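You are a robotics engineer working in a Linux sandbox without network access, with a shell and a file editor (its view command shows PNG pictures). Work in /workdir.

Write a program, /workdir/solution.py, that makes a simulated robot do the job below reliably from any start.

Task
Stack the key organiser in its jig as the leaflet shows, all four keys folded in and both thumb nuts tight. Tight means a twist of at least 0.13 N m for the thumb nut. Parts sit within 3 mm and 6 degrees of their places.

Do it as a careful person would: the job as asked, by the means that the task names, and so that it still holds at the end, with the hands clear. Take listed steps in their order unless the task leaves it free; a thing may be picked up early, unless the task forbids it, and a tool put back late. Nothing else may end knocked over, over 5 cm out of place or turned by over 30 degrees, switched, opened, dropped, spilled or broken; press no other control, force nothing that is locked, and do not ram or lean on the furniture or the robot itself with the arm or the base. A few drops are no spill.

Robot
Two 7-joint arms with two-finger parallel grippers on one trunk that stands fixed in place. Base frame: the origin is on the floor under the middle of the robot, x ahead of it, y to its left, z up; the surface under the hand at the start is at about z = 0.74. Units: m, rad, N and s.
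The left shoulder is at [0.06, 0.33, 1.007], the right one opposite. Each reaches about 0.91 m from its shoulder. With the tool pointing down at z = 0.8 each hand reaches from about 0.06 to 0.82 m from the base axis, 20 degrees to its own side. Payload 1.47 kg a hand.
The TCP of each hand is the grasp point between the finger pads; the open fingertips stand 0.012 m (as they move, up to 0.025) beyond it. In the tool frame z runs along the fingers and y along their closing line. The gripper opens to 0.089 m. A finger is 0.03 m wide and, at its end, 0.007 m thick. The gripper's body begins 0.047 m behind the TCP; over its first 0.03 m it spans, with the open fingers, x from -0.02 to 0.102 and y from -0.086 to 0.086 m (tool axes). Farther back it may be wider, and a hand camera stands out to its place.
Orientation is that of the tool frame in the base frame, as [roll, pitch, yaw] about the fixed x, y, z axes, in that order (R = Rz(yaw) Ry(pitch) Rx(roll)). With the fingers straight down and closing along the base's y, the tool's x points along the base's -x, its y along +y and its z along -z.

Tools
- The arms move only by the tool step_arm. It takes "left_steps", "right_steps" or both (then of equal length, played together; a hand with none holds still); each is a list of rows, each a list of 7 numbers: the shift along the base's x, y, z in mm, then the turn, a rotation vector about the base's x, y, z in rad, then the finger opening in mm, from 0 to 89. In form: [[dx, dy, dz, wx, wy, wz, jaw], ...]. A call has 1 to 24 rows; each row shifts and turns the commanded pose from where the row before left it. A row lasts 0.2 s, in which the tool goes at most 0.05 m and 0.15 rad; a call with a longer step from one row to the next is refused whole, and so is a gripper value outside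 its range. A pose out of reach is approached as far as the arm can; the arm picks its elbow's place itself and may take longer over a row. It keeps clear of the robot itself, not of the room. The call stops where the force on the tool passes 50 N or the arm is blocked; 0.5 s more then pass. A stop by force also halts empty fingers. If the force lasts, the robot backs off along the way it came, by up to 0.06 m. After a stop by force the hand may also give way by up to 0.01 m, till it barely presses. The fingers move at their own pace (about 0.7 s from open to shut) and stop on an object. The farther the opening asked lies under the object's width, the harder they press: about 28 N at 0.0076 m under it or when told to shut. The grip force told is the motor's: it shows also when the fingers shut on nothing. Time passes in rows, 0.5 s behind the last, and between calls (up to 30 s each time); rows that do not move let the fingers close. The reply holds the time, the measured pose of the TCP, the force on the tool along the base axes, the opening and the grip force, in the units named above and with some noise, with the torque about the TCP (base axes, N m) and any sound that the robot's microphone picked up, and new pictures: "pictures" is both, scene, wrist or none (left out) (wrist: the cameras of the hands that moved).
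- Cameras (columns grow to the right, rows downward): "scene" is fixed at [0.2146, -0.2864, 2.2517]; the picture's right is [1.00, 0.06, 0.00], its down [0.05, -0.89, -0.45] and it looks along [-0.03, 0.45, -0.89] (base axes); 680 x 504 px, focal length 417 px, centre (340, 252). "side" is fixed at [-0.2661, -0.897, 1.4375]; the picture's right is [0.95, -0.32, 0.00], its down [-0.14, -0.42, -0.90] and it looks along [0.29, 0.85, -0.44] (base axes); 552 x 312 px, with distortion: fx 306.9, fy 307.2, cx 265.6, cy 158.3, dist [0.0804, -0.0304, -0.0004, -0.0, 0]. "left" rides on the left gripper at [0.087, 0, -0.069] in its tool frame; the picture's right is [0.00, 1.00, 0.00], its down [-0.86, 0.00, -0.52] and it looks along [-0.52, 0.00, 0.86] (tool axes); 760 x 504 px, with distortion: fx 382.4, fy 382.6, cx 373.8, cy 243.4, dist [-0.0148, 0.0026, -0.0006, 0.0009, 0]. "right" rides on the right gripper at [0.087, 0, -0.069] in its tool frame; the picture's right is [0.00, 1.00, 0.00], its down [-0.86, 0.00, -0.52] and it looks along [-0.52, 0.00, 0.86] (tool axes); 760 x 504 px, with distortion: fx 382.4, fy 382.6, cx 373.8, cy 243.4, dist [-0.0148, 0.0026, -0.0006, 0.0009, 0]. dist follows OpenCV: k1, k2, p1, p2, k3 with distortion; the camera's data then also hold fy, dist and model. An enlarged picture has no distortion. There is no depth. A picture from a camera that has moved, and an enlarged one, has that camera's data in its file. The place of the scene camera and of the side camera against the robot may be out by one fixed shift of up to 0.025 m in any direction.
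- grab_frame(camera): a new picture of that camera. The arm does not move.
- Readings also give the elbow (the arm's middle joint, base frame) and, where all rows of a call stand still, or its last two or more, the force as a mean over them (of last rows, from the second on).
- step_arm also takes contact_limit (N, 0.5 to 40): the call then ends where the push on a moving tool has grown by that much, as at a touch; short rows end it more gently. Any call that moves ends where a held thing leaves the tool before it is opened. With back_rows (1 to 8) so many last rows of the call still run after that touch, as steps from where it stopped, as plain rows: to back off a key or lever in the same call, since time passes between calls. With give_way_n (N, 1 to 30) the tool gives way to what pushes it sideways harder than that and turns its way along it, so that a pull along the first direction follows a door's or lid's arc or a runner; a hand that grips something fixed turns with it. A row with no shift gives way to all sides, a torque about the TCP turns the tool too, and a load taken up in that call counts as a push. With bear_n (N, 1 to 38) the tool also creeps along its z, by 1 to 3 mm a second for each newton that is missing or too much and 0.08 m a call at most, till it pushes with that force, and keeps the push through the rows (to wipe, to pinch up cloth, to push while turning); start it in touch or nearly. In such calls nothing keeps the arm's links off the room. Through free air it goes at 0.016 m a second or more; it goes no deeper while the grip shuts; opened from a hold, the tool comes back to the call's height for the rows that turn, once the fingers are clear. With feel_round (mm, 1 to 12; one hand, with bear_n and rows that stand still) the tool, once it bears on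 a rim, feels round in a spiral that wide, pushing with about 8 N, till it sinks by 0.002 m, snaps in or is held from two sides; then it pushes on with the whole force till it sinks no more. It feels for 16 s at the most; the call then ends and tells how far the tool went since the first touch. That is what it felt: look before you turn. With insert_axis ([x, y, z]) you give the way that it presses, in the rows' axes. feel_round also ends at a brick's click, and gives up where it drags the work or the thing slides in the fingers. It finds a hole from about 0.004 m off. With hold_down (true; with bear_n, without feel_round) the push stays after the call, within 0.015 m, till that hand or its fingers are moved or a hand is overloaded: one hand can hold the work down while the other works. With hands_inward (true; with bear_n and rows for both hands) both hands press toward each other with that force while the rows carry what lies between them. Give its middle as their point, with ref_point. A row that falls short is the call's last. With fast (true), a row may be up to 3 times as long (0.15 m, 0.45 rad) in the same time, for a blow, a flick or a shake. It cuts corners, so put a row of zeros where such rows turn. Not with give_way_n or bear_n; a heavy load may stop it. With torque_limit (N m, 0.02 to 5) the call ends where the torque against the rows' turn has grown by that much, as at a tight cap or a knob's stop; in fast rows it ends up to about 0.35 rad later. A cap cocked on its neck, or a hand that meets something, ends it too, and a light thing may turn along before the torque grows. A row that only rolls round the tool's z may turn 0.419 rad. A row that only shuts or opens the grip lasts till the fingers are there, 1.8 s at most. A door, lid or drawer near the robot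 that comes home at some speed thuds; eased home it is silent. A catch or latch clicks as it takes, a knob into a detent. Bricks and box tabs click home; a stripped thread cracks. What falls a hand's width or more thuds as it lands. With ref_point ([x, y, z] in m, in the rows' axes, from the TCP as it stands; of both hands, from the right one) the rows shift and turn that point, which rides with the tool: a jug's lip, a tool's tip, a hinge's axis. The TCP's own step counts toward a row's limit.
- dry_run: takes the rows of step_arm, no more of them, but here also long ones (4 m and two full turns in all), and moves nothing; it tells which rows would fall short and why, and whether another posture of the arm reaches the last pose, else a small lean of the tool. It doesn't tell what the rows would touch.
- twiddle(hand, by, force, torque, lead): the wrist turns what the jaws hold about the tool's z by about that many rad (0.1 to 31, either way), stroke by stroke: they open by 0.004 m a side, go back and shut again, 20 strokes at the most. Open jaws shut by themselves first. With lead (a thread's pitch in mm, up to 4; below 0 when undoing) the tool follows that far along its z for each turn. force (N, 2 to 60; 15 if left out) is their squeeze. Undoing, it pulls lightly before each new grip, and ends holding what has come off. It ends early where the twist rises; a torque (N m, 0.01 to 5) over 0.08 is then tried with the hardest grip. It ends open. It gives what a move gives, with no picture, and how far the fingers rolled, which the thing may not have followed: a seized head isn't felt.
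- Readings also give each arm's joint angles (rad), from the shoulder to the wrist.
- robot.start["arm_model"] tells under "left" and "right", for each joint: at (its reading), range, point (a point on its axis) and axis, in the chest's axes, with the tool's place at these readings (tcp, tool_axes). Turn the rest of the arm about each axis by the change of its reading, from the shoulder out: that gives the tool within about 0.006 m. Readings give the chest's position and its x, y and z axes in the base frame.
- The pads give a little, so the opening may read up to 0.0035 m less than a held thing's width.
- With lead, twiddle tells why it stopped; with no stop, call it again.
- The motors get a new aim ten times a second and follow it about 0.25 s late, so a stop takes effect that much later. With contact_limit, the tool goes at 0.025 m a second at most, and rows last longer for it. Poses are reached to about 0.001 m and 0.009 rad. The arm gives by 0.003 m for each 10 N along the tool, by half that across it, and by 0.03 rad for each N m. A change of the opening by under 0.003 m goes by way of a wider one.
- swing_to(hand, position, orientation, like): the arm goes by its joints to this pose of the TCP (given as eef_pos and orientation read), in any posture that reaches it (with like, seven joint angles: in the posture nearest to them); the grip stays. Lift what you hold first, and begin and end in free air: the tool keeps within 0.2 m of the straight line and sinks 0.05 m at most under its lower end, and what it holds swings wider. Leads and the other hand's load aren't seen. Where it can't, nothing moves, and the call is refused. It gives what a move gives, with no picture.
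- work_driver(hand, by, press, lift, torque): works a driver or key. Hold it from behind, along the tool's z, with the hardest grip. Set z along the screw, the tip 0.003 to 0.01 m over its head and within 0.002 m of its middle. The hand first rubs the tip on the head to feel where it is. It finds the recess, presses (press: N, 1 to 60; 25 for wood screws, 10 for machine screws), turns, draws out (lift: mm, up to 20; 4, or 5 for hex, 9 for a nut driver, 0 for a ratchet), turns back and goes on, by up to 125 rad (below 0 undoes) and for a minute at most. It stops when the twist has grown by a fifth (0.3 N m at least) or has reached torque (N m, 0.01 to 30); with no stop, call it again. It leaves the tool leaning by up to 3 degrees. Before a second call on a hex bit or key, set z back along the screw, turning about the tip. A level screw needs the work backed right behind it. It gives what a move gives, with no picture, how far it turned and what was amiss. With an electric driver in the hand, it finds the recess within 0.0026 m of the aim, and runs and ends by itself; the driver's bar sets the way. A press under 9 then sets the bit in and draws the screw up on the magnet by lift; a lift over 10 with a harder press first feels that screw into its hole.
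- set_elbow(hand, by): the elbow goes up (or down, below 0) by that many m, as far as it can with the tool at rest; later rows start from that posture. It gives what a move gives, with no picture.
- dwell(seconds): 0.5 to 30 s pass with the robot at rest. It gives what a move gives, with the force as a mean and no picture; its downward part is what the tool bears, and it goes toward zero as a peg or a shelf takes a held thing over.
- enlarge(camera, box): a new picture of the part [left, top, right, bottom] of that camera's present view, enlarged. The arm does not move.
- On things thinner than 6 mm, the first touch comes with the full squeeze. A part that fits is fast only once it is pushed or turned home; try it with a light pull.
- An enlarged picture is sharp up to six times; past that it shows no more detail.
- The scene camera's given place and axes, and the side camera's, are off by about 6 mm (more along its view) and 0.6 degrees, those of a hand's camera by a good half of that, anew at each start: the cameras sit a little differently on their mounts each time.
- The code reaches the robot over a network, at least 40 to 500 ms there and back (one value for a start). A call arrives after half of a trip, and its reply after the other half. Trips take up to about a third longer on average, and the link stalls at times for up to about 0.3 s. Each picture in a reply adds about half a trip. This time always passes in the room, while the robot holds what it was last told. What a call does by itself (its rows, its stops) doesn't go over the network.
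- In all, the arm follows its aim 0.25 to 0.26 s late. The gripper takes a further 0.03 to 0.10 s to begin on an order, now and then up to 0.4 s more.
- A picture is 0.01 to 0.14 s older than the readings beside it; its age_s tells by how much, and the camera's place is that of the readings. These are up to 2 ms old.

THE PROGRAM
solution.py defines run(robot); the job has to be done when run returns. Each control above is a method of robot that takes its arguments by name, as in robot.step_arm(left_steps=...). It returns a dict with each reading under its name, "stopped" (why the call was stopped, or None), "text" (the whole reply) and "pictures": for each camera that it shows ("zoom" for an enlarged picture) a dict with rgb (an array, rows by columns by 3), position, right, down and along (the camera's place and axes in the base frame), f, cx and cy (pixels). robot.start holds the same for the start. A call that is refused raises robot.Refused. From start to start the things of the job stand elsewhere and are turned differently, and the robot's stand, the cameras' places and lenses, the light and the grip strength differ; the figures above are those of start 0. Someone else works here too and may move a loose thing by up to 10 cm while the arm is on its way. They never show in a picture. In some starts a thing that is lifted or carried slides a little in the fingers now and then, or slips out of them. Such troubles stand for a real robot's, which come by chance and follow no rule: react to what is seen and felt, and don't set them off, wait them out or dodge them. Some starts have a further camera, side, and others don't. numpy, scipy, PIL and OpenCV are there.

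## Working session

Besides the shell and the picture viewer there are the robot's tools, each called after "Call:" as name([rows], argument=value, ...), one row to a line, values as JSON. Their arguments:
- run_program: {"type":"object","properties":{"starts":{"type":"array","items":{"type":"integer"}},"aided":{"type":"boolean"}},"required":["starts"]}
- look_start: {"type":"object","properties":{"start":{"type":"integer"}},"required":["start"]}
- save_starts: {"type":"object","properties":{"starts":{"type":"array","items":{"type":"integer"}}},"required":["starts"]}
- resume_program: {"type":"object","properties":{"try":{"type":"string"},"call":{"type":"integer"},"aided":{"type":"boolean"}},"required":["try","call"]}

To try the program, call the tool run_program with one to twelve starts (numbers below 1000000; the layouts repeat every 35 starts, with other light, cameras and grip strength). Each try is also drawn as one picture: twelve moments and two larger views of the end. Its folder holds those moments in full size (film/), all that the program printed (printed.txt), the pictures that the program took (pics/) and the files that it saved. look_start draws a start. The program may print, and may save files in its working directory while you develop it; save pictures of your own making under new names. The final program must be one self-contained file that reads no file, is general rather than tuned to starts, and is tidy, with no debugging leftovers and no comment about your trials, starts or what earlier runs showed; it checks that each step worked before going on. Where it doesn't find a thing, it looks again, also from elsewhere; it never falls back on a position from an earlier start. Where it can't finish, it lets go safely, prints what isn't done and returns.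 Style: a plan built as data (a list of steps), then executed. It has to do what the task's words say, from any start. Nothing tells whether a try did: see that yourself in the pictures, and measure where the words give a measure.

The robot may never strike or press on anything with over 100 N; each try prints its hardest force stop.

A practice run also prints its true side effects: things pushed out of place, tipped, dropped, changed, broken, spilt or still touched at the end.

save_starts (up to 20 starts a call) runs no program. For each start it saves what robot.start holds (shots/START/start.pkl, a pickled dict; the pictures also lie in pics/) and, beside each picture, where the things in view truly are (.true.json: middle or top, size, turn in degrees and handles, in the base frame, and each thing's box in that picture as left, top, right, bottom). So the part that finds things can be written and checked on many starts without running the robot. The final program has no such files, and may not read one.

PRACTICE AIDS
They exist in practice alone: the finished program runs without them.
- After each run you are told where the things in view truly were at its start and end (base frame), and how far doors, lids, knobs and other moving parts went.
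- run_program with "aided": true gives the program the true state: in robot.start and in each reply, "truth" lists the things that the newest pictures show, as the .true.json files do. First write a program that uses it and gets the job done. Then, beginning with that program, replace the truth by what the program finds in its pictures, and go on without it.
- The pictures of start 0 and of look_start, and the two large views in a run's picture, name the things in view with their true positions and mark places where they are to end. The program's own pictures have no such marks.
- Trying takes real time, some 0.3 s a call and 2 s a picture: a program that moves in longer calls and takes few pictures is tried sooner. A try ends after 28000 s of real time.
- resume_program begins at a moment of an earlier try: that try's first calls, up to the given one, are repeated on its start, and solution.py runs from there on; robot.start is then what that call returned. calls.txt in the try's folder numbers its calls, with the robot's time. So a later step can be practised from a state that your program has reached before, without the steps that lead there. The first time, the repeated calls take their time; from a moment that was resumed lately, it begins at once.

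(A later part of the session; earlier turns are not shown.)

```bash
cd /workdir; cat src/d_find* src/e_bench*
```

```text
# ---------------------------------------------------------------- finding things

SHADE = 5.0                                 # how far hues change in the shade of a hand, degrees


def ramp(value, zero, one):
    return np.clip((value - zero) / (one - zero), 0, 1)


def woodiness(hsv, tolerance):
    hue, saturation, bright = np.moveaxis(hsv, -1, 0)
    return ramp(abs(hue - 34), tolerance + 3, tolerance) * ramp(saturation, 0.15, 0.25) * ramp(bright, 0.15, 0.25)


def likeness(kind, hsv, slack=0.0):
    """How well colours suit a kind of part (0 to 1), with some slack in the hue."""
    hue, saturation, bright = np.moveaxis(hsv, -1, 0)
    (middle, half), (low, high) = kind.hue, kind.saturation
    off = abs((hue - middle + 180) % 360 - 180) - slack
    return (ramp(off, half + 1.5, half - 1.5) * ramp(saturation, low - 0.08, low) * ramp(saturation, high + 0.2, high)
            * ramp(bright, 0.08, 0.16))


def level_grid(frame, xs, ys, z):
    """Points of a level grid in a frame; rows run along its x."""
    x, y = np.meshgrid(xs, ys, indexing="ij")
    return carry(frame, np.dstack([x, y, np.full(x.shape, z - frame[2, 3])]))


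def box_filter(image, length, width, angle):
    """The mean of an image over a turned box round each pixel."""
    size = int(np.hypot(length, width) / 2) + 1
    x, y = np.mgrid[-size:size + 1, -size:size + 1]
    along, across = x * np.cos(angle) + y * np.sin(angle), y * np.cos(angle) - x * np.sin(angle)
    kernel = ramp(abs(along), length / 2 + 0.5, length / 2 - 0.5) * ramp(abs(across), width / 2 + 0.5, width / 2 - 0.5)
    return cv2.filter2D(image.astype(np.float32), -1, kernel / kernel.sum(), borderType=cv2.BORDER_CONSTANT)


def spot_jig(view):
    """The jig's pose, if the picture shows its wooden frame round the dark bottom bar."""
    cell = 3.0
    grid = level_grid(np.eye(4), np.arange(100, 1000, cell), np.arange(-900, 900, cell), JIG_TOP)
    hsv, seen = view.colours(grid)
    wood = woodiness(hsv, 12) * seen
    dark = (1 - wood) * ramp(hsv[..., 1] * hsv[..., 2], 0.35, 0.2) * seen
    peaks = []
    for angle in np.arange(0, 180, 5) * DEG:
        inner, outer = (box_filter(wood, length / cell, width / cell, angle) for length, width in ((122, 32), (164, 48)))
        frame = (outer * 164 * 48 - inner * 122 * 32) / (164 * 48 - 122 * 32)
        score = np.minimum(frame, box_filter(dark, 106 / cell, 17 / cell, angle))
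        at = np.unravel_index(score.argmax(), score.shape)
        peaks.append((score[at], angle, at))
    score, angle, at = max(peaks)
    if score < 0.65:
        return None
    rough = shift(*grid[at][:2], TABLE) @ turn(z=angle)
    pose = best_of([view], JIG_EDGES[::3], spread_round(rough, 5, 1.0, np.arange(-4, 5) * DEG))
    pose = adjust([view], JIG_EDGES, lambda by: nudged(pose, by), [3, 3, 5, 0.01, 0.01, 0.03])
    corners = carry(pose, [[x, y, JIG_TOP - TABLE] for x in (-80, 0, 80) for y in (-25, 25)])
    if agreement([view], JIG_EDGES, pose) < 0.4 or not view.colours(corners)[1].all():
        return None
    angle = heading(pose)
    if np.cos(angle - np.arctan2(pose[1, 3], pose[0, 3]) - 90 * DEG) < 0:
        angle += np.pi
    return shift(pose[0, 3], pose[1, 3], TABLE) @ turn(z=angle)


def spot_leaflet(views, jig):
    """The pose of the leaflet that leans behind the jig: first the line of its foot, then its ends."""
    foot = LEAFLET_EDGES[:, 0, 2] < 0.1
    lines = np.array([jig @ shift(y=-y) @ turn(z=yaw * DEG) for y in np.arange(60, 220, 1.5) for yaw in np.arange(-12, 12, 0.5)])
    line = best_of(views, LEAFLET_EDGES[foot], lines)
    poses = np.array([line @ shift(x, y) for x in np.arange(-150, 150, 1.0) for y in (0, 3, 6)])
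    return best_of(views, LEAFLET_EDGES[~foot], poses)


def calibrate(views, jig, jig_spread):
    """Fits a hand camera's mount, and the jig's pose, to pictures of the jig. Returns the latter."""
    lens = views[0].lens
    starts = []
    for view in views:
        rough = best_of([view], JIG_EDGES[::3], spread_round(jig, 12, 1.0, np.array([-1.0, 0.0, 1.0]) * DEG))
        starts.append(adjust([view], JIG_EDGES, lambda by: nudged(rough, by), [3, 3, 4, 0.01, 0.01, 0.03], reaches=(5, 3)))

    def pose_for(by):
        lens.mount = nudged(MOUNT, by)
        return jig @ shift(by[6], by[7]) @ turn(z=by[8])

    spread = [4, 4, 4, 0.008, 0.008, 0.008, jig_spread, jig_spread, jig_spread / 200]
    return adjust(views, JIG_EDGES, pose_for, spread, starts)


def table_grey(view, jig):
    """The colour of the bare table round the jig in a picture."""
    pixels = view.project(level_grid(jig, np.arange(-150, 150, 4.0), np.arange(-60, 150, 4.0), TABLE))
    rgb = sample(view.rgb, pixels)[sample(view.clear, pixels) > 0.5]
    rgb = rgb[(rgb.min(axis=1) > 40) & (rgb.max(axis=1) < 1.4 * rgb.min(axis=1))]
    return np.median(rgb, axis=0)


def evidence(view, kind, pose):
    """How well one picture shows a part at a pose (0 to 1); None if it doesn't cover the place."""
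    hsv, seen = view.colours(carry(pose, kind.face))
    if seen.mean() < 0.4:
        return None
    return float(agreement([view], kind.edges, pose) * ramp(likeness(kind, hsv)[seen].mean(), 0.1, 0.6))


def colour_spots(view, kind, grid, room):
    """Poses at which a picture shows a patch of a part's colour and size, where there is room on a level grid."""
    step = grid[1, 0] - grid[0, 0]
    cell = np.linalg.norm(step)
    hsv, seen = view.colours(grid)
    like = likeness(kind, hsv) * seen
    if kind.name == SPACER.name:
        white = np.where(seen, hsv[..., 2] * (1 - hsv[..., 1]), 1)
        around = ndimage.percentile_filter(white[::2, ::2], 45, size=int(20 / cell))
        like = like * ramp(white / (cv2.resize(around, white.shape[::-1]) + 0.05), 1.1, 1.3)
    length, width = kind.patch
    angles = np.arange(0, 180, 180 if length == width else 5 if length > 50 else 15) * DEG
    inner = np.array(kind.patch) / cell
    outer = inner + 24 / cell
    share = inner.prod() / outer.prod()
    scores = np.array([(box_filter(like, *inner, angle) - box_filter(like, *outer, angle)) / (1 - share) for angle in angles])
    score, found = scores.max(axis=0) * room, []
    for _ in range(14):
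        at = np.unravel_index(score.argmax(), score.shape)
        if score[at] < 0.22:
            break
        angle = np.arctan2(step[1], step[0]) + angles[scores[:, at[0], at[1]].argmax()]
        found.append(shift(*grid[at][:2], RIB - kind.height) @ turn(z=angle))
        score[np.linalg.norm(grid - grid[at], axis=-1) < max(0.73 * length, 16)] = 0
    return found


def likeliest(views, kind, poses, sparse=1):
    """The pose that fits best. The outline of a part on edge fits any straight edge, so its colour counts too."""
    merit = agreement(views, kind.edges[::sparse], poses)
    if kind in ON_EDGE:
        merit *= 0.1 + np.mean([likeness(kind, view.colours(carry(poses, kind.face))[0], SHADE) for view in views], axis=(0, 2))
    return poses[merit.argmax()]


def fit_lying(views, kind, pose, rise=0.0, tilt=0.0):
    """Refines the pose of a part that lies about there, with its height and tilt free by so much."""
    spread = [3, 3, rise, tilt, tilt, 0.2 * bool(kind.symmetry)]
    return adjust(views, kind.edges, lambda by: nudged(pose, by), spread)


def fit_resting(views, kind, pose):
    """Fits a part's height too; unless it is high up, it lies on the table, a board or a rib."""
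    free = fit_lying(views, kind, pose, rise=5)
    if free[2, 3] > RIB + 3:
        return free
    supports = sorted((TABLE, BOARD, RIB), key=lambda z: abs(z - free[2, 3]))[:2]
    fits = [fit_lying(views, kind, guess) for guess in along_sight(views[-1], kind, free[None], supports)]
    return likeliest(views, kind, np.array(fits))


def along_sight(view, kind, poses, heights):
    """The poses slid along a camera's lines of sight to other heights."""
    ray = place_of(poses) + [0, 0, kind.height] - place_of(view.camera)
    slid = np.repeat(poses[None], len(heights), axis=0)
    slid[..., :3, 3] += ray * ((np.asarray(heights)[:, None] - poses[:, 2, 3]) / ray[:, 2])[..., None]
    return slid.reshape(-1, 4, 4)


def right_way_round(views, kind, pose):
    """A key's square head fits four ways: the blade tells which."""
    if kind.symmetry != 1:
        return pose
    if kind in ON_EDGE:
        return likeliest(views, kind, np.array([pose @ turn(z=(half + off) * DEG) for half in (0, 180) for off in range(-8, 9, 2)]))
    ways = np.array([pose @ turn(z=(quarter + off) * DEG) for quarter in range(0, 360, 90) for off in range(-8, 9, 2)])
    return ways[np.argmax(agreement(views, blade(), ways) + agreement(views, kind.edges, ways))]


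def certainty(views, kind, pose):
    """How surely the pictures show a part at a pose (0 to 1); None if none of them covers the place."""
    shown = sorted((value for value in (evidence(view, kind, pose) for view in views) if value is not None), reverse=True)
    if not shown:
        return None
    alone = 0.6 * shown[0]                  # counts for a second picture where there is none, or one plain sight is enough
    return (shown[0] + max((shown + [alone])[1], alone * ramp(shown[0], 0.6, 0.8))) / 2


def sight(views, kind, grid, room=True):
    """Possible poses of parts of a kind, each with its certainty."""
    found = []
    yaws = DEG * np.array(range(0, 90, 10) if kind in KEYS else range(0, 180, 12) if kind is LYING_NUT
                          else range(-4, 5, 2) if kind.name == TOP_BAR.name else range(-15, 16, 5) if kind.symmetry else [0])
    for view in views:
        for guess in colour_spots(view, kind, grid, room):
            tops = view.project(np.array([place_of(pose) for _, pose in [(0, guess)] + found]) + [0, 0, kind.height])
            if any(sure > 0.72 and np.linalg.norm(top - tops[0]) < 8 for (sure, _), top in zip(found, tops[1:])):
                continue
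            rough = likeliest([view], kind, spread_round(guess, 4 if kind.symmetry else 6, 1.0, yaws), 2)
            if agreement([view], kind.edges, rough) < 0.3:
                continue
            poses = along_sight(view, kind, spread_round(rough, 1.5, 0.75), np.arange(TABLE, 773 if kind in ON_EDGE else 785, 4))
            pose = fit_resting(views, kind, right_way_round(views, kind, likeliest(views, kind, poses)))
            sure = certainty(views, kind, pose) or 0.0
            found.append((sure, pose))
            if 0.45 < sure < 0.78:
                leaning = fit_lying(views, kind, pose, rise=3, tilt=0.3)
                if slant(leaning) > 8 * DEG:
                    found.append(((certainty(views, kind, leaning) or 0.0) - 0.03, leaning))
    return found


def find_near(views, kind, pose):
    """How well close pictures show a part that should lie about there (0 to 1), and its pose.

    It is taken to rest as was thought, unless another height, or else a tilt, fits plainly better."""
    view, middle = views[-1], shift(z=kind.height / 2)
    yaws = np.array(range(0, 180, 9) if kind is LYING_NUT else range(-12, 13, 3) if kind.symmetry else [0]) * DEG
    rough = right_way_round([view], kind, likeliest([view], kind, spread_round(pose, 5, 1.0, yaws), 2))
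    heights = along_sight(view, kind, spread_round(level(rough), 0.5, 0.5), pose[2, 3] + np.arange(-16, 17, 4))
    fits = [fit_lying(views, kind, rough), fit_resting(views, kind, likeliest(views, kind, heights))]
    if agreement(views, kind.edges, np.array(fits)).max() < 0.68 and kind is not LYING_NUT:
        tilts = [turn(*tilt * np.array([np.cos(way), np.sin(way)])) for tilt in np.arange(10, 51, 10) * DEG
                 for way in np.arange(0, 360, 30) * DEG]
        tilted = np.vstack([spread_round(level(rough) @ middle @ tilt @ inverse(middle), 3, 1.5) for tilt in tilts])
        fits.append(fit_lying(views, kind, likeliest([view], kind, tilted, 2), rise=4, tilt=0.1))
    merit = agreement(views, kind.edges, np.array(fits)) - np.array([0, 0.09, 0.1])[:len(fits)]
    pose = fits[merit.argmax()]
    hsv, _ = view.colours(carry(pose, kind.face))
    like = likeness(kind, hsv, SHADE).mean()
    mistaken = like < 0.1 or kind in KEYS and max(likeness(key, hsv).mean() for key in KEYS) > like + 0.4
    return merit.max() * (not mistaken), pose


def grain(view, pose):
    """The direction of a board's grain round a pose; its ribs run that way."""
    steps = np.arange(-35, 35, 0.5)
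    hsv, seen = view.colours(level_grid(shift(*place_of(pose)), steps, steps, BOARD))
    wood = ndimage.binary_erosion(seen & (woodiness(hsv, 14) > 0.5), iterations=5)
    fine = ndimage.gaussian_laplace(np.log(hsv[..., 2] + 0.02), 1.5)
    along_x, along_y = np.gradient(fine)
    slope = (along_x + 1j * along_y)[wood]
    return np.angle(np.sum(slope ** 2 / (abs(slope) ** 2 + 1e-12))) / 2 + 90 * DEG


def find_held(view, kind, pose):
    """The pose of a held part, which may have slid along the pads and tipped between them; None if it isn't seen."""
    edges = HELD_NUT_EDGES if kind is NUT else kind.edges
    moves = np.array(list(itertools.product(range(-10, 11), range(-5, 6), range(-30, 31, 6))), float)
    poses = np.array([pose @ shift(x, 0, z) @ turn(y=pitch * DEG) for x, z, pitch in moves])
    merit = agreement([view], edges, poses) * (1 - 0.1 * np.tanh(np.linalg.norm(moves / [3, 3, 6], axis=1)))
    tops = place_of(inverse(view.pose) @ poses @ shift(z=kind.height))
    rough, spin = poses[np.argmax(merit * (tops[:, 2] < 0.5))], 0.03 * bool(kind.symmetry)
    fits = [adjust([view], edges, lambda by: nudged(pose, by), [0.7, 0.5, 0.3, 0, 0, spin]),
            adjust([view], edges, lambda by: nudged(rough, by), [1.5, 0.5, 1.5, 0, 0.02, spin])]
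    stayed, slid = agreement([view], edges, np.array(fits))
    return fits[int(slid > stayed + 0.03)] if max(stayed, slid) > 0.25 else None


def find_swung(view, kind, seat):
    """The pose of a key that lies on its seat, whichever way it has swung round the post."""
    poses = spread_round(seat, 0.8, 0.8, np.arange(-100, 100, 0.5) * DEG)
    pose = poses[np.argmax(agreement([view], blade(), poses) + agreement([view], kind.edges, poses))]
    return adjust([view], kind.edges, lambda by: nudged(pose, by), [0.5, 0.5, 0, 0, 0, 0.03])


def find_on_post(view, kind, seat):
    """The pose of a part on its post: at the seat unless it is plainly higher or cocked; None if it isn't there."""
    yaws = {0: [0], 1: range(-12, 13, 2), 2: [-1, 0, 1]}[kind.symmetry]
    play, lowest = (0.5, 2.0) if kind is NUT else (1.2, 4.0)
    tilts = [turn(y=pitch * DEG) for pitch in (0, -7, 7, -14, 14)] + [turn(x=roll * DEG) for roll in (-10, 10)]
    lifts = np.arange(lowest, POST_TOP + 1.5 - seat[2, 3])
    seated = spread_round(seat, play, play / 3, np.multiply(yaws, DEG))
    higher = np.vstack([spread_round(seat @ tilt, 0.8 * play, 0.8 * play, lifts=lifts) for tilt in tilts])
    poses = np.vstack([seated, higher])
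    merit = agreement([view], kind.edges, poses) - 0.05 * (np.arange(len(poses)) >= len(seated))
    hsv, _ = view.colours(carry(poses[merit.argmax()], kind.face))
    return poses[merit.argmax()] if merit.max() > 0.33 and likeness(kind, hsv, SHADE).mean() > 0.15 else None
# ---------------------------------------------------------------- the bench

XS, YS = np.arange(-480.0, 420.0), np.arange(-300.0, 300.0)     # the mapped area, in the jig's frame
GEAR_HEIGHT = 170.0                                             # what is allowed for other people's things
PLAIN = 0.66                                                    # the certainty of a part that is plainly seen


@dataclass(eq=False)
class Part:
    kind: Kind
    pose: np.ndarray
    seat: np.ndarray = None                 # its place in the stack, once it is there
    laid_down: bool = False                 # whether it has been put on the table to be taken afresh
    inverted: bool = False                  # a nut's thread bites one way up only, and its two faces look alike

    def outline(self):
        return carry(self.pose, self.kind.edges[:, 0])

    def tipping(self):
        """How far a nut is to be tipped over to fall from its side on its face, or from its wrong face on its side."""
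        return 48 * DEG if self.kind is LYING_NUT else 75 * DEG * self.inverted


def hand_shape(width, gap):
    """Points under the fingers, as they shut from gap to width, and under the gripper and its camera."""
    def patch(xs, ys, z, step):
        x, y = (np.linspace(low, high, int((high - low) / step) + 2) for low, high in (xs, ys))
        return np.array([(a, side * b, z) for a in x for b in y for side in (1, -1)])

    half = gap / 2
    fingers = [patch((-15, 15), (width / 2, half + 7), 0, 3), patch((-15, 15), (half + 8, half + 14), -12, 5),
               patch((-8, 8), (half + 15, half + 30), -50, 6)]
    body = [patch((-8, 8), (0, 54 + gap / 3), -64, 12), patch((-28, 28), (0, 52), -66, 14),
            patch((40, 108), (0, 14), -88, 14), patch((-58, -30), (0, 25), -102, 14), patch((-40, 40), (0, 54), -140, 20)]
    return np.vstack(fingers), np.vstack(body)


class Relief:
    """How high things stand on the table, millimetre by millimetre."""

    def __init__(self, jig, ground, solids):
        self.to_grid = shift(-XS[0], -YS[0], TABLE) @ inverse(jig)
        self.heights = ground.copy()
        for solid in solids:
            points = carry(self.to_grid, solid)
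            mask = np.zeros(ground.shape, np.uint8)
            cv2.fillConvexPoly(mask, cv2.convexHull(points[:, 1::-1].round().astype(np.int32)), 1)
            self.heights = np.maximum(self.heights, mask * points[:, 2].max())
        self.close = ndimage.maximum_filter(self.heights, 3)
        self.wide = ndimage.maximum_filter(self.heights, 21) + 6

    def depths(self, heights, poses, points):
        """How deep in the relief each point lies at each pose."""
        x, y, z = np.moveaxis(carry(self.to_grid @ poses, points), -1, 0)
        rows, columns = (np.clip(at.round().astype(int), 0, size - 1) for at, size in zip((x, y), heights.shape))
        return heights[rows, columns] - z

    def lift(self, poses, fingers):
        """How far each pose has to rise till the fingers are clear."""
        return self.depths(self.close, poses, fingers).max(axis=-1)

    def headroom(self, poses, shape):
        """The height at which each pose is well clear of things."""
        return poses[:, 2, 3] + self.depths(self.wide, poses, shape).max(axis=-1)

    def crowding(self, poses, body):
        """A cost for coming near to things with the gripper's body."""
        near, inside = ((self.depths(heights, poses, body) > 0).sum(axis=-1) for heights in (self.wide, self.close))
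        return 2 * np.sqrt(near) + 5 * np.sqrt(inside)


class Bench:
    """What is known to stand on the table. The jig's x runs to the left along the posts, its y to the robot."""

    def __init__(self, jig):
        self.jig = jig
        self.loose, self.stacked = [], []
        self.phantoms = []                  # parts that a close look did not find
        self.top_side = np.zeros(3)         # where the top of a nut points that is half turned over
        self.ground = np.full((len(XS), len(YS)), TABLE)
        self.bare = self.on_table = np.ones(self.ground.shape, bool)
        self.first_views = []
        self.light = False                  # where something else than dark gear has been seen

    def map_ground(self, views):
        """Finds the bare table, the wooden boards, the leaflet and dark gear that stands about."""
        grid = level_grid(self.jig, XS[1::2], YS[1::2], BOARD)
        hsv, seen = map(np.array, zip(*[view.colours(grid) for view in views]))
        looks = seen.sum(axis=0)
        bare = (seen & (hsv[..., 1] < 0.17) & (hsv[..., 2] > 0.5)).sum(axis=0) > 0.5 * looks
        wood = (seen * woodiness(hsv, 12)).sum(axis=0) > 0.4 * looks
        wood[np.ix_(abs(XS[1::2]) < 92, abs(YS[1::2]) < 36)] = False
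        wood = ndimage.binary_opening(ndimage.binary_fill_holes(ndimage.binary_closing(wood, iterations=2)), np.ones((15, 15)))
        self.light |= (seen & ((hsv[..., 2] > 0.72) | (hsv[..., 1] * hsv[..., 2] > 0.2))).any(axis=0)
        gear = ~self.light & (looks > 0)
        front = np.flatnonzero(bare[abs(XS[1::2]) < 150].mean(axis=0) > 0.5).max(initial=0)
        gear[:, front:] = gear[abs(XS[1::2]) < 110] = False
        gear = ndimage.binary_opening(ndimage.binary_fill_holes(gear), np.ones((15, 15)))
        heights = np.select([gear, wood], [TABLE + GEAR_HEIGHT, BOARD], TABLE)
        self.ground, self.bare = (np.kron(coarse, np.ones((2, 2))) for coarse in (heights, bare))
        self.on_table = np.tile(YS < YS[2 * front], (len(XS), 1))
        x, y, _ = np.moveaxis(level_grid(inverse(spot_leaflet(views, self.jig)) @ self.jig, XS, YS, TABLE), -1, 0)
        slope = np.minimum((5 - y) * np.tan(LEAFLET_SLOPE), LEAFLET_LENGTH * np.sin(LEAFLET_SLOPE) + 5)
        self.ground = np.maximum(self.ground, TABLE + slope * (abs(x) < LEAFLET_WIDTH / 2 + 1))

    def find_parts(self, views, wanted):
        """Looks for the kinds of part in the list, each as often as it is listed; what is out of sight is kept."""
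        grid = level_grid(self.jig, np.arange(XS[0], XS[-1], 1.5), np.arange(-220, 260, 1.5), RIB)
        kinds = [kind for kind in KINDS if postures(kind)[0] in wanted]
        sightings = [(sure, Part(kind, pose)) for kind in kinds if kind not in ON_EDGE for sure, pose in sight(views, kind, grid)]
        for part in self.loose:
            sure = certainty(views, part.kind, part.pose)
            sightings.append((0.6 if sure is None else sure + 0.02, part))
        self.adopt(sightings, wanted, PLAIN)
        for kind in kinds:
            if kind in ON_EDGE and self.first_views and self.lacks(kind, wanted):
                sightings += self.sight_on_edge(views, kind, grid)
        self.adopt(sightings, wanted, 0.36)
        self.first_views = self.first_views or views

    def sight_on_edge(self, views, kind, grid):
        """Sightings of a fallen part. Many a thin thing looks like one, so only what is new counts."""
        free = self.on_table & (ndimage.maximum_filter(self.ground, 35) <= BOARD)
        found = [(sure, certainty(self.first_views, kind, pose), pose) for sure, pose in sight(views, kind, grid, free[self.cells(grid)])]
        return [(sure - max(before - 0.15, 0.05), Part(kind, pose)) for sure, before, pose in found if before is not None]

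    def adopt(self, sightings, wanted, least):
        """Takes the best sightings for the loose parts."""
        self.loose = []
        for sure, part in sorted(sightings, key=lambda sighting: -sighting[0] * self.trust(sighting[1])):
            if sure > least and self.lacks(part.kind, wanted) and self.has_room(part, sure):
                self.loose.append(part)

    def lacks(self, kind, wanted):
        return sum(other.name == kind.name for other in wanted) > len(self.named(kind))

    def cells(self, points):
        """Where points lie in the maps."""
        x, y, _ = np.moveaxis(carry(inverse(self.jig), points), -1, 0)
        return tuple(np.clip(at - axis[0], 0, len(axis) - 1).round().astype(int) for at, axis in ((x, XS), (y, YS)))

    def trust(self, part):
        """Less for a sighting that is far from the jig or off the table, or where a close look has found nothing."""
        letdowns = sum(other.kind.name == part.kind.name and distance(other.pose, part.pose) < 12 for other in self.phantoms)
        letdowns += not self.on_table[self.cells([place_of(part.pose)])].any()
        return 0.5 ** letdowns * (1 - 0.25 * ramp(distance(part.pose, self.jig), 280, 420))

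    def on_jig(self, part):
        x, y, _ = place_of(inverse(self.jig) @ part.pose)
        return abs(x) < 100 and abs(y) < 35 and part.pose[2, 3] > BOARD

    def named(self, kind):
        return [part for part in self.loose if part.kind.name == kind.name]

    def has_room(self, part, sure):
        """Whether a part could be there: not inside another thing, and not in the air unless over the jig."""
        ground = self.ground[self.cells(carry(level(part.pose), spots(10, 0)))].max()
        if ground > RIB + 15 or part.pose[2, 3] > RIB + 8 and not self.on_jig(part):
            return False
        middle = place_of(part.pose) + [0, 0, part.kind.height / 2]
        for other in self.loose + self.stacked:
            x, y, z = carry(inverse(other.pose), [middle])[0]
            along = 0 if sure > PLAIN else np.clip(x, other.kind.extent[0] + 9, other.kind.extent[1] - 9)
            if np.hypot(x - along, y) < 10 and (other in self.loose or other.kind is NUT or z < other.kind.height):
                return False
        return True

    def relief(self, *without):
        solids = [carry(self.jig, JIG_EDGES[:, 0])]
        solids += [carry(self.jig, spots(3, POST_TOP - TABLE, [x])) for x in (POST_SPAN, -POST_SPAN)]
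        solids += [part.outline() for part in self.loose + self.stacked if part not in without]
        return Relief(self.jig, self.ground, solids)

    def free_spot(self, part):
        """A pose on the bare table before the jig with room for a part and the fingers beside it."""
        free = self.bare * (self.relief(part).close <= TABLE)
        low, high = part.kind.extent
        room = ndimage.uniform_filter(free, (int(high - low + 45), 70))
        merit = room - 1e-4 * np.hypot(XS[:, None], 3 * (YS - 85)) - ((abs(XS[:, None]) > 200) | (abs(YS - 100) > 50))
        row, column = np.unravel_index(merit.argmax(), merit.shape)
        return self.jig @ shift(XS[row], YS[column]), (low + high) / 2
```

```bash
cd /workdir; cat src/f_grip*; sed -n 1,200p src/g_job*
```

```text
# ---------------------------------------------------------------- choosing a grip

SPARE = 6.0                                 # reach that an arm keeps in hand
ROLL_MARGIN = 25 * DEG
OPENING = 9.0                               # how much wider than a part the fingers open
DETOUR = 9.0                                # the cost of setting a part down to take it afresh
HOPELESS = 60.0                             # the cost of a grip that isn't worth trying
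DRAG = 28.0                                 # how far a part is slid that no grip can take
PITCHES = np.array([0, 2, 4, 6, 9, 12, 15, 18, 21, 24, 27, -2, -4, -6, -9, -12, -15, -18, -21, -24, -27]) * DEG
SLIDES = np.array([0.0, 4.0, -4.0, 8.0, -8.0])


@dataclass
class Grip:
    """A way to take a part."""
    cost: float
    hand: Hand
    part: Part
    pose: np.ndarray                        # of the hand as it shuts
    direct: bool                            # whether it can go on to its seat in this grip
    tipping: float                          # the change of pitch with which it is to be set down otherwise
    held: np.ndarray = None                 # the pose of the part in the hand


def holds(kind):
    """Poses of the hand in a part's frame, by yaw, pitch and slide along the pads."""
    yaws = np.arange(0, 360, 180 if kind.symmetry else 10) * DEG
    spins = np.array([turn(z=yaw) @ DOWN for yaw in yaws])
    pitches = np.array([turn(y=pitch) for pitch in PITCHES])
    slides = np.array([shift(x=slide) for slide in SLIDES])
    return spins[:, None, None] @ pitches[:, None] @ slides


def as_held(kind, pose):
    """A part's pose in the hand once the pads have centred it and squared it to themselves."""
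    pitched = shift(pose[0, 3], 0, pose[2, 3]) @ turn(y=np.arctan2(pose[0, 2], pose[2, 2]))
    return pitched @ turn(z=np.pi * (kind.symmetry and pitched[:3, 0] @ pose[:3, 0] < 0))


def judge(hand, relief, kind, poses, tipping, drop=0.0, deeper=0.0):
    """Makes poses of the hand at a part fit the arm's reach and the room. Returns costs, poses and lifts."""
    shape = poses.shape[:-2]
    poses, tipped = hand.within_reach(poses.reshape(-1, 4, 4), SPARE)
    fit = (tipped <= tipping) & (abs(hand.roll_at(poses) - np.pi) < np.pi - ROLL_MARGIN)
    cost, lift = np.full(len(poses), np.inf), np.zeros(len(poses))
    fingers, body = hand_shape(kind.width, kind.width + OPENING)
    lift[fit] = np.maximum(relief.lift(poses[fit], fingers) - drop, -kind.depth - deeper)
    poses[:, 2, 3] += lift
    bite = kind.height - lift[fit] - kind.width / 2 * abs(poses[fit, 2, 1])
    cost[fit] = ((tipped[fit] / (2 * DEG)) ** 2 + 10 * ramp(bite, min(kind.height, 6), 0) ** 2 + 100 * ramp(bite, 1.0, -1.0)
                 + relief.crowding(poses[fit], body) + ramp(hand.spare_reach(poses[fit]), 30, SPARE) / 2)
    return cost.reshape(shape), poses.reshape(*shape, 4, 4), lift.reshape(shape)


def plan_grip(bench, hand, part, seat, misses, near=None):
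    """The best way for a hand to take a part that is to go to a seat: unlike those that missed, and near a pose."""
    kind, relief = part.kind, bench.relief(part)
    ways = holds(kind)
    pitches = PITCHES[:, None]
    tilted = slant(part.pose) > 12 * DEG
    cost, poses, lift = judge(hand, relief, kind, level(part.pose) @ ways, 10 * DEG, deeper=6.0 * tilted)
    cost += (pitches / np.where(pitches > 0, 12 * DEG, 9 * DEG)) ** 2 + (SLIDES / (10 if kind.symmetry else 4)) ** 2
    cost += 0.2 * abs(hand.roll_at(poses) - np.pi)
    closing = poses[..., :3, 1]
    cost += (closing @ part.pose[:3, 2] / (8 * DEG)) ** 2
    if kind is SPACER and abs(part.pose[2, 3] - RIB) < 1 and not bench.on_jig(part):
        cost += (closing @ part.pose[:3, 0] / (13 * DEG)) ** 4             # across its rib, whose ends stick out
    for miss in misses:
        cost += 3 * (distance(poses, miss) < 15) * ramp(abs(poses[..., :3, 0] @ miss[:3, 0]), 0.8, 1)
    if near is not None:
        cost += 3 * np.linalg.norm(poses[..., :3, :3] - near[:3, :3], axis=(-2, -1))
    onward, seated, seat_lift = judge(hand, relief, kind, seat @ ways, 5 * DEG, kind.drop)
    if kind is NUT:
        onward += (slant(seated) / (15 * DEG)) ** 2
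    if kind.symmetry != 1:
        best = onward.argmin(axis=0)[None]
        onward, seat_lift = (np.take_along_axis(values, best, axis=0) for values in (onward, seat_lift))
    onward = onward + np.where(abs(poses[..., 2, 1]) > np.sin(4 * DEG), np.inf, 0)
    tipping = np.where(PITCHES > 0, -1, 1) * part.tipping()
    if part.tipping():
        landing = pitches + tipping[:, None]
        cost += np.where(abs(landing - 15 * DEG) < 43 * DEG, (landing / (15 * DEG)) ** 2, np.inf)
        cost += 20 * (poses[..., :3, 0] @ bench.top_side * tipping[:, None] < 0)
    if part.tipping() or tilted or kind.symmetry and bench.on_jig(part):
        onward = onward + np.inf
    detour = 5 * DETOUR if part.laid_down and not part.tipping() else DETOUR
    total = cost + np.minimum(onward, detour)
    at = np.unravel_index(total.argmin(), total.shape)
    direct = onward[at] < detour
    extra = max(np.broadcast_to(seat_lift, lift.shape)[at] - lift[at], 0) if direct else 0
    return Grip(total[at], hand, part, raised(poses[at], extra), direct, tipping[at[1]])


def plan_arrival(bench, hand, part, held, targets):
    """The best of the poses that a held part may take. Returns its cost, the hand's pose and its lift there."""
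    relief = bench.relief(part)
    poses, tipped = hand.within_reach(targets @ inverse(held), SPARE)
    poses[:, :3, 3] += place_of(targets) - place_of(poses @ held)
    fingers, body = hand_shape(part.kind.width, part.kind.width + OPENING)
    lift, roll = relief.lift(poses, fingers), hand.roll_at(poses)
    cost = ((tipped / (2 * DEG)) ** 2 + np.maximum(lift - part.kind.drop, 0) ** 2
            + relief.crowding(poses, body) + ramp(hand.spare_reach(poses), 30, SPARE) / 2
            + 0.2 * abs(roll - hand.roll_at(hand.aim)) + 100 * (abs(roll - np.pi) > np.pi - 0.6 * ROLL_MARGIN)
            + 15 * ramp(slant(poses), 30 * DEG, 55 * DEG) * abs(roll - np.pi))
    return cost.min(), poses[cost.argmin()], lift[cost.argmin()]


def plan_drag(bench, hand, part):
    """Where shut fingers can press on a part, and the shift that brings it into the open or topples it."""
    by_blade = part.kind in ON_EDGE and part.kind.symmetry == 1             # a key's head may stand close by a post
    relief, top = bench.relief(part), level(part.pose) @ (shift(30, 0, 12) if by_blade else shift(z=part.kind.height))
    poses, _ = hand.within_reach(spread_round(top, 4, 4, np.arange(0, 360, 15) * DEG) @ DOWN, SPARE + DRAG)
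    fingers, body = hand_shape(0, 0)
    cost = (np.maximum(relief.lift(poses, fingers) + 1, 0) ** 2 + relief.crowding(poses, body) + distance(poses, top) / 4
            + slant(poses) / (5 * DEG) + (abs(hand.roll_at(poses) - np.pi) / 2) ** 4)
    press = poses[cost.argmin()]
    headings = heading(part.pose) + DEG * np.array((-90, 90) if part.kind in ON_EDGE else range(0, 360, 15))
    ways = np.array([shift(DRAG * np.cos(way), DRAG * np.sin(way)) for way in headings])
    outline, jam = part.kind.edges[:, 0] * [1, 1, 0], 0
    for share in (0.15, 0.5, 1):
        moves = np.eye(4) + share * (ways - np.eye(4))
        jam += relief.depths(relief.close, moves @ part.pose, outline).clip(0, 8).mean(axis=-1)
        jam += 3 * relief.lift(moves @ press, fingers).clip(0, 3)
    grips = ways[:, None] @ alike(part.kind, level(part.pose)) @ DOWN
    cramp = relief.lift(grips, hand_shape(part.kind.width, part.kind.width + 2 * OPENING)[0]).clip(0, 8).min(axis=1)
    astray = distance(ways @ part.pose, bench.free_spot(part)[0]) / 100
    return press, ways[np.argmin(jam + cramp / 2 + astray)]


def alike(kind, pose):
    """All poses in which a part sits as it does in this one."""
    return np.array([pose @ turn(z=yaw * DEG) for yaw in range(0, 360, {0: 10, 1: 360, 2: 180}[kind.symmetry])])


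# ---------------------------------------------------------------- doing the job

CRUISE, HOVER = 805.0, POST_TOP + 7         # heights of the fingertips under way, and of a part over its post
OVERHEAD = 360.0                            # height of a camera over the table for a survey
HIGH = 950.0                                # above this, a hand is clear of everything
THREAD = 0.8


class Mishap(Exception):
    """Something went otherwise than planned."""


def heed(stopped):
    if stopped:
        raise Mishap(stopped)


class Job:
    """The actions of the plan. Each returns True once it has seen that it is done."""

    def __init__(self, robot, wanted):
        self.robot, self.wanted = robot, list(wanted)
        self.hands = [Hand(robot, side) for side in ("left", "right")]
        self.busy = list(self.hands)
        self.bench = self.grip = None
        self.surveys, self.misses, self.fell = 0, [], False

    # ------------------------------------------------ getting about

    def go(self, hand, target):
        """Takes a hand to a pose: over the top of things unless it is close by, then gently down."""
        for other in [other for other in self.busy if other is not hand]:
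            self.park(other)
        self.busy = [hand]
        self.travel(hand, target)

    def travel(self, hand, target):
        if np.linalg.norm((target - hand.aim)[:2, 3]) > 12 or np.linalg.norm(turn_between(hand.aim, target)) > 0.25:
            if self.grip is not None:
                self.bring(hand, target)
            else:
                self.cross(hand, target)
                if hand.twist > 1.7:
                    self.cross(hand, hand.rest)
                    self.cross(hand, target)
        for _ in range(2):
            if distance(hand.aim, target) > 1.5 or np.linalg.norm(turn_between(hand.aim, target)) > 0.01:
                heed(hand.move(target, stride=5, contact_limit=8))
        if target[2, 3] < HIGH and distance(hand.pose, target) > 6:
            raise Mishap(f"the {hand.side} arm falls short")

    def cross(self, hand, target):
        """Takes an empty hand to above a pose at a safe height; high up, the arm is set to rights."""
        height = min(hand.aim[2, 3], target[2, 3])
        if self.bench is not None:
            path = np.array(hand.line(hand.aim, target, 15, hand.roll))
            height = max(CRUISE, self.bench.relief().headroom(path, np.vstack(hand_shape(0, max(hand.jaw, hand.gap)))).max() + 8)
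        start, end = (hand.within_reach(raised(end, max(height - end[2, 3], 0)), SPARE / 2)[0] for end in (hand.aim, target))
        heed(hand.move(start, start, end))
        if target[2, 3] > HIGH and hand.twist > 0.4:
            hand.unwind()

    def bring(self, hand, target):
        """Carries a small part to above a pose as one does by hand: slowly, and no higher than the way needs."""
        part = self.grip.part
        path = np.array([hand.aim] + hand.line(hand.aim, target, 15, hand.roll))
        shape = np.vstack([*hand_shape(0, hand.gap), carry(self.grip.held, part.kind.edges[::4, 0])])
        needed = ndimage.maximum_filter1d(np.maximum(self.bench.relief(part).headroom(path, shape), RIB + 9), 5)
        needed[[0, -1]] = np.maximum(needed, path[:, 2, 3])[[0, -1]]
        path[:, 2, 3] = np.minimum(np.maximum.accumulate(needed), np.maximum.accumulate(needed[::-1])[::-1])
        path = hand.within_reach(path, SPARE / 2)[0]
        heed(hand.move(path[0], *path, stride=20))

    def rise(self, hand, height):
        heed(hand.move(raised(hand.aim, height), stride=8))

    def park(self, hand):
        self.travel(hand, hand.rest)
        self.busy = [other for other in self.busy if other is not hand]

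    def look_from(self, hand, pose):
        hand.jaw = 89.0
        self.go(hand, hand.within_reach(pose, 2 * SPARE)[0])
        return hand.look()

    # ------------------------------------------------ looking

    def find_jig(self):
        left, right = self.hands
        for hand, x, y in ((left, 600, 150), (left, 520, 400), (right, 600, -150), (left, 680, 0), (right, 520, -400)):
            camera = shift(x, y, TABLE + OVERHEAD + 50) @ turn(z=np.arctan2(y, x) / 2 + 90 * DEG) @ DOWN
            jig = spot_jig(self.look_from(hand, camera @ inverse(MOUNT)))
            if jig is not None:
                self.bench = Bench(jig)
                return True
        raise Mishap("the jig is not in sight")

    def over_jig(self, way):
        return self.bench.jig @ turn(z=way) @ shift(z=CRUISE + 20 - TABLE) @ DOWN

    def survey(self):
        """Maps the table and finds the loose parts, each time from other places."""
        hands = [hand for hand in self.hands if hand.within_reach(self.over_jig(0), SPARE)[1] < 25 * DEG]
        aside, ahead = ((0, 40), (50, 90), (-50, 0))[self.surveys % 3]
        views = []
        for hand, stations in zip(hands, np.array_split([200, 60, -100, -260], len(hands))):
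            cameras = [self.bench.jig @ shift(x + aside, ahead, OVERHEAD) @ DOWN for x in stations]
            own = [self.look_from(hand, camera @ inverse(MOUNT)) for camera in cameras]
            if hand.lens.grey is None:
                close = [self.look_from(hand, self.over_jig(way)) for way in (0, np.pi)]
                self.bench.jig = calibrate(close + own, self.bench.jig, 0.3 if views else 10)
                hand.lens.grey = np.mean([table_grey(view, self.bench.jig) for view in own], axis=0)
            views += own
        self.surveys += 1
        self.bench.map_ground(views)
        self.bench.find_parts(views, self.wanted)
        return True

    def on_post(self, hand, kind, seat):
        """Looks for a part at its seat or higher up its post. Returns its pose."""
        pose = find_on_post(hand.look(), kind, seat)
        if pose is None:
            raise Mishap(f"no {kind.name} is seen on the post")
        return pose

    def already_on(self, hand, part, seat):
        """The pose of a part under the hand if it is where it belongs. A nut that may have bitten is never pulled at."""
        if np.linalg.norm((part.pose - seat)[:2, 3]) > 6 or part.kind not in self.wanted:
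            return None
        if part.kind is NUT:
            return None if part.inverted else seat
        pose = find_on_post(hand.look(), part.kind, seat) if slant(part.pose) < 0.2 else None
        return pose if pose is not None and distance(pose, seat) < 2 else None

    def see_held(self, grip):
        """Looks how the part sits in the fingers."""
        hand = grip.hand
        pose = find_held(hand.look(), grip.part.kind, hand.pose @ grip.held)
        self.check_held(grip)
        if pose is not None:
            grip.held = inverse(hand.pose) @ pose
            grip.held[1, 3] = 0

    # ------------------------------------------------ handling a part

    def check_held(self, grip):
        if grip.hand.gap < grip.part.kind.width - 5:
            raise Mishap(f"the {grip.part.kind.name} is not in the fingers")

    def seeing_hands(self):
        return [hand for hand in self.hands if hand.lens.grey is not None]

    def choose_grip(self, kind, seat):
        """The best grip on a part of a kind; one that has fallen on the jig goes first."""
        parts = self.bench.named(kind)
        parts = [part for part in parts if self.bench.on_jig(part)] or parts
        grips = [plan_grip(self.bench, hand, part, seat, self.misses) for hand in self.seeing_hands() for part in parts]
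        grip = min(grips, key=lambda grip: grip.cost + 0.3 * (grip.hand not in self.busy), default=None)
        if grip is None or grip.cost == np.inf:
            raise Mishap(f"no {kind.name} is seen where a hand can take it")
        return grip

    def approach(self, grip, seat):
        """Comes down over a part, looking how it lies. Returns the grip that suits what was seen."""
        hand, part = grip.hand, grip.part
        hand.jaw, views, expected = part.kind.width + OPENING, [], part.pose
        for height in (55, 20):
            self.go(hand, raised(grip.pose, height))
            views.append(hand.look())
            kinds = postures(NUT) if part.kind.name == NUT.name else [part.kind]
            (merit, pose), kind = max(((find_near(views, kind, expected), kind) for kind in kinds), key=lambda fit: fit[0][0])
            if merit < 0.42:
                self.bench.phantoms.append(part)
                raise Mishap(f"the {part.kind.name} is not where it was seen")
            part.kind, part.pose = kind, pose
            if kind is SPACER:
                part.pose = pose @ turn(z=grain(views[0], pose) - heading(pose))
            grip = plan_grip(self.bench, hand, part, seat, self.misses, near=grip.pose)
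        return grip

    def missed(self, grip):
        return sum(distance(miss, grip.pose) < 15 for miss in self.misses)

    def drag(self, hand, part):
        """With shut fingers on its top, topples a part that stands on edge or slides a hemmed-in one into the open."""
        press, way = plan_drag(self.bench, hand, part)
        hand.jaw = 0.0
        self.go(hand, raised(press, 15))
        hand.home_in(press)
        hand.lower(press[2, 3] - 8)
        push = {"contact_limit": 12} if part.kind in ON_EDGE else {"bear_n": 4}
        hand.follow(hand.line(hand.aim, way @ hand.aim, 2.0), **push)
        hand.aim = hand.pose
        self.rise(hand, 30)
        self.survey()

    def pick(self, grip):
        """Takes the part and lifts it. On flat ground, or where it has missed before, the fingers go deeper."""
        hand, part = grip.hand, grip.part
        grounded = part.kind is SPACER and part.pose[2, 3] < RIB - 1
```

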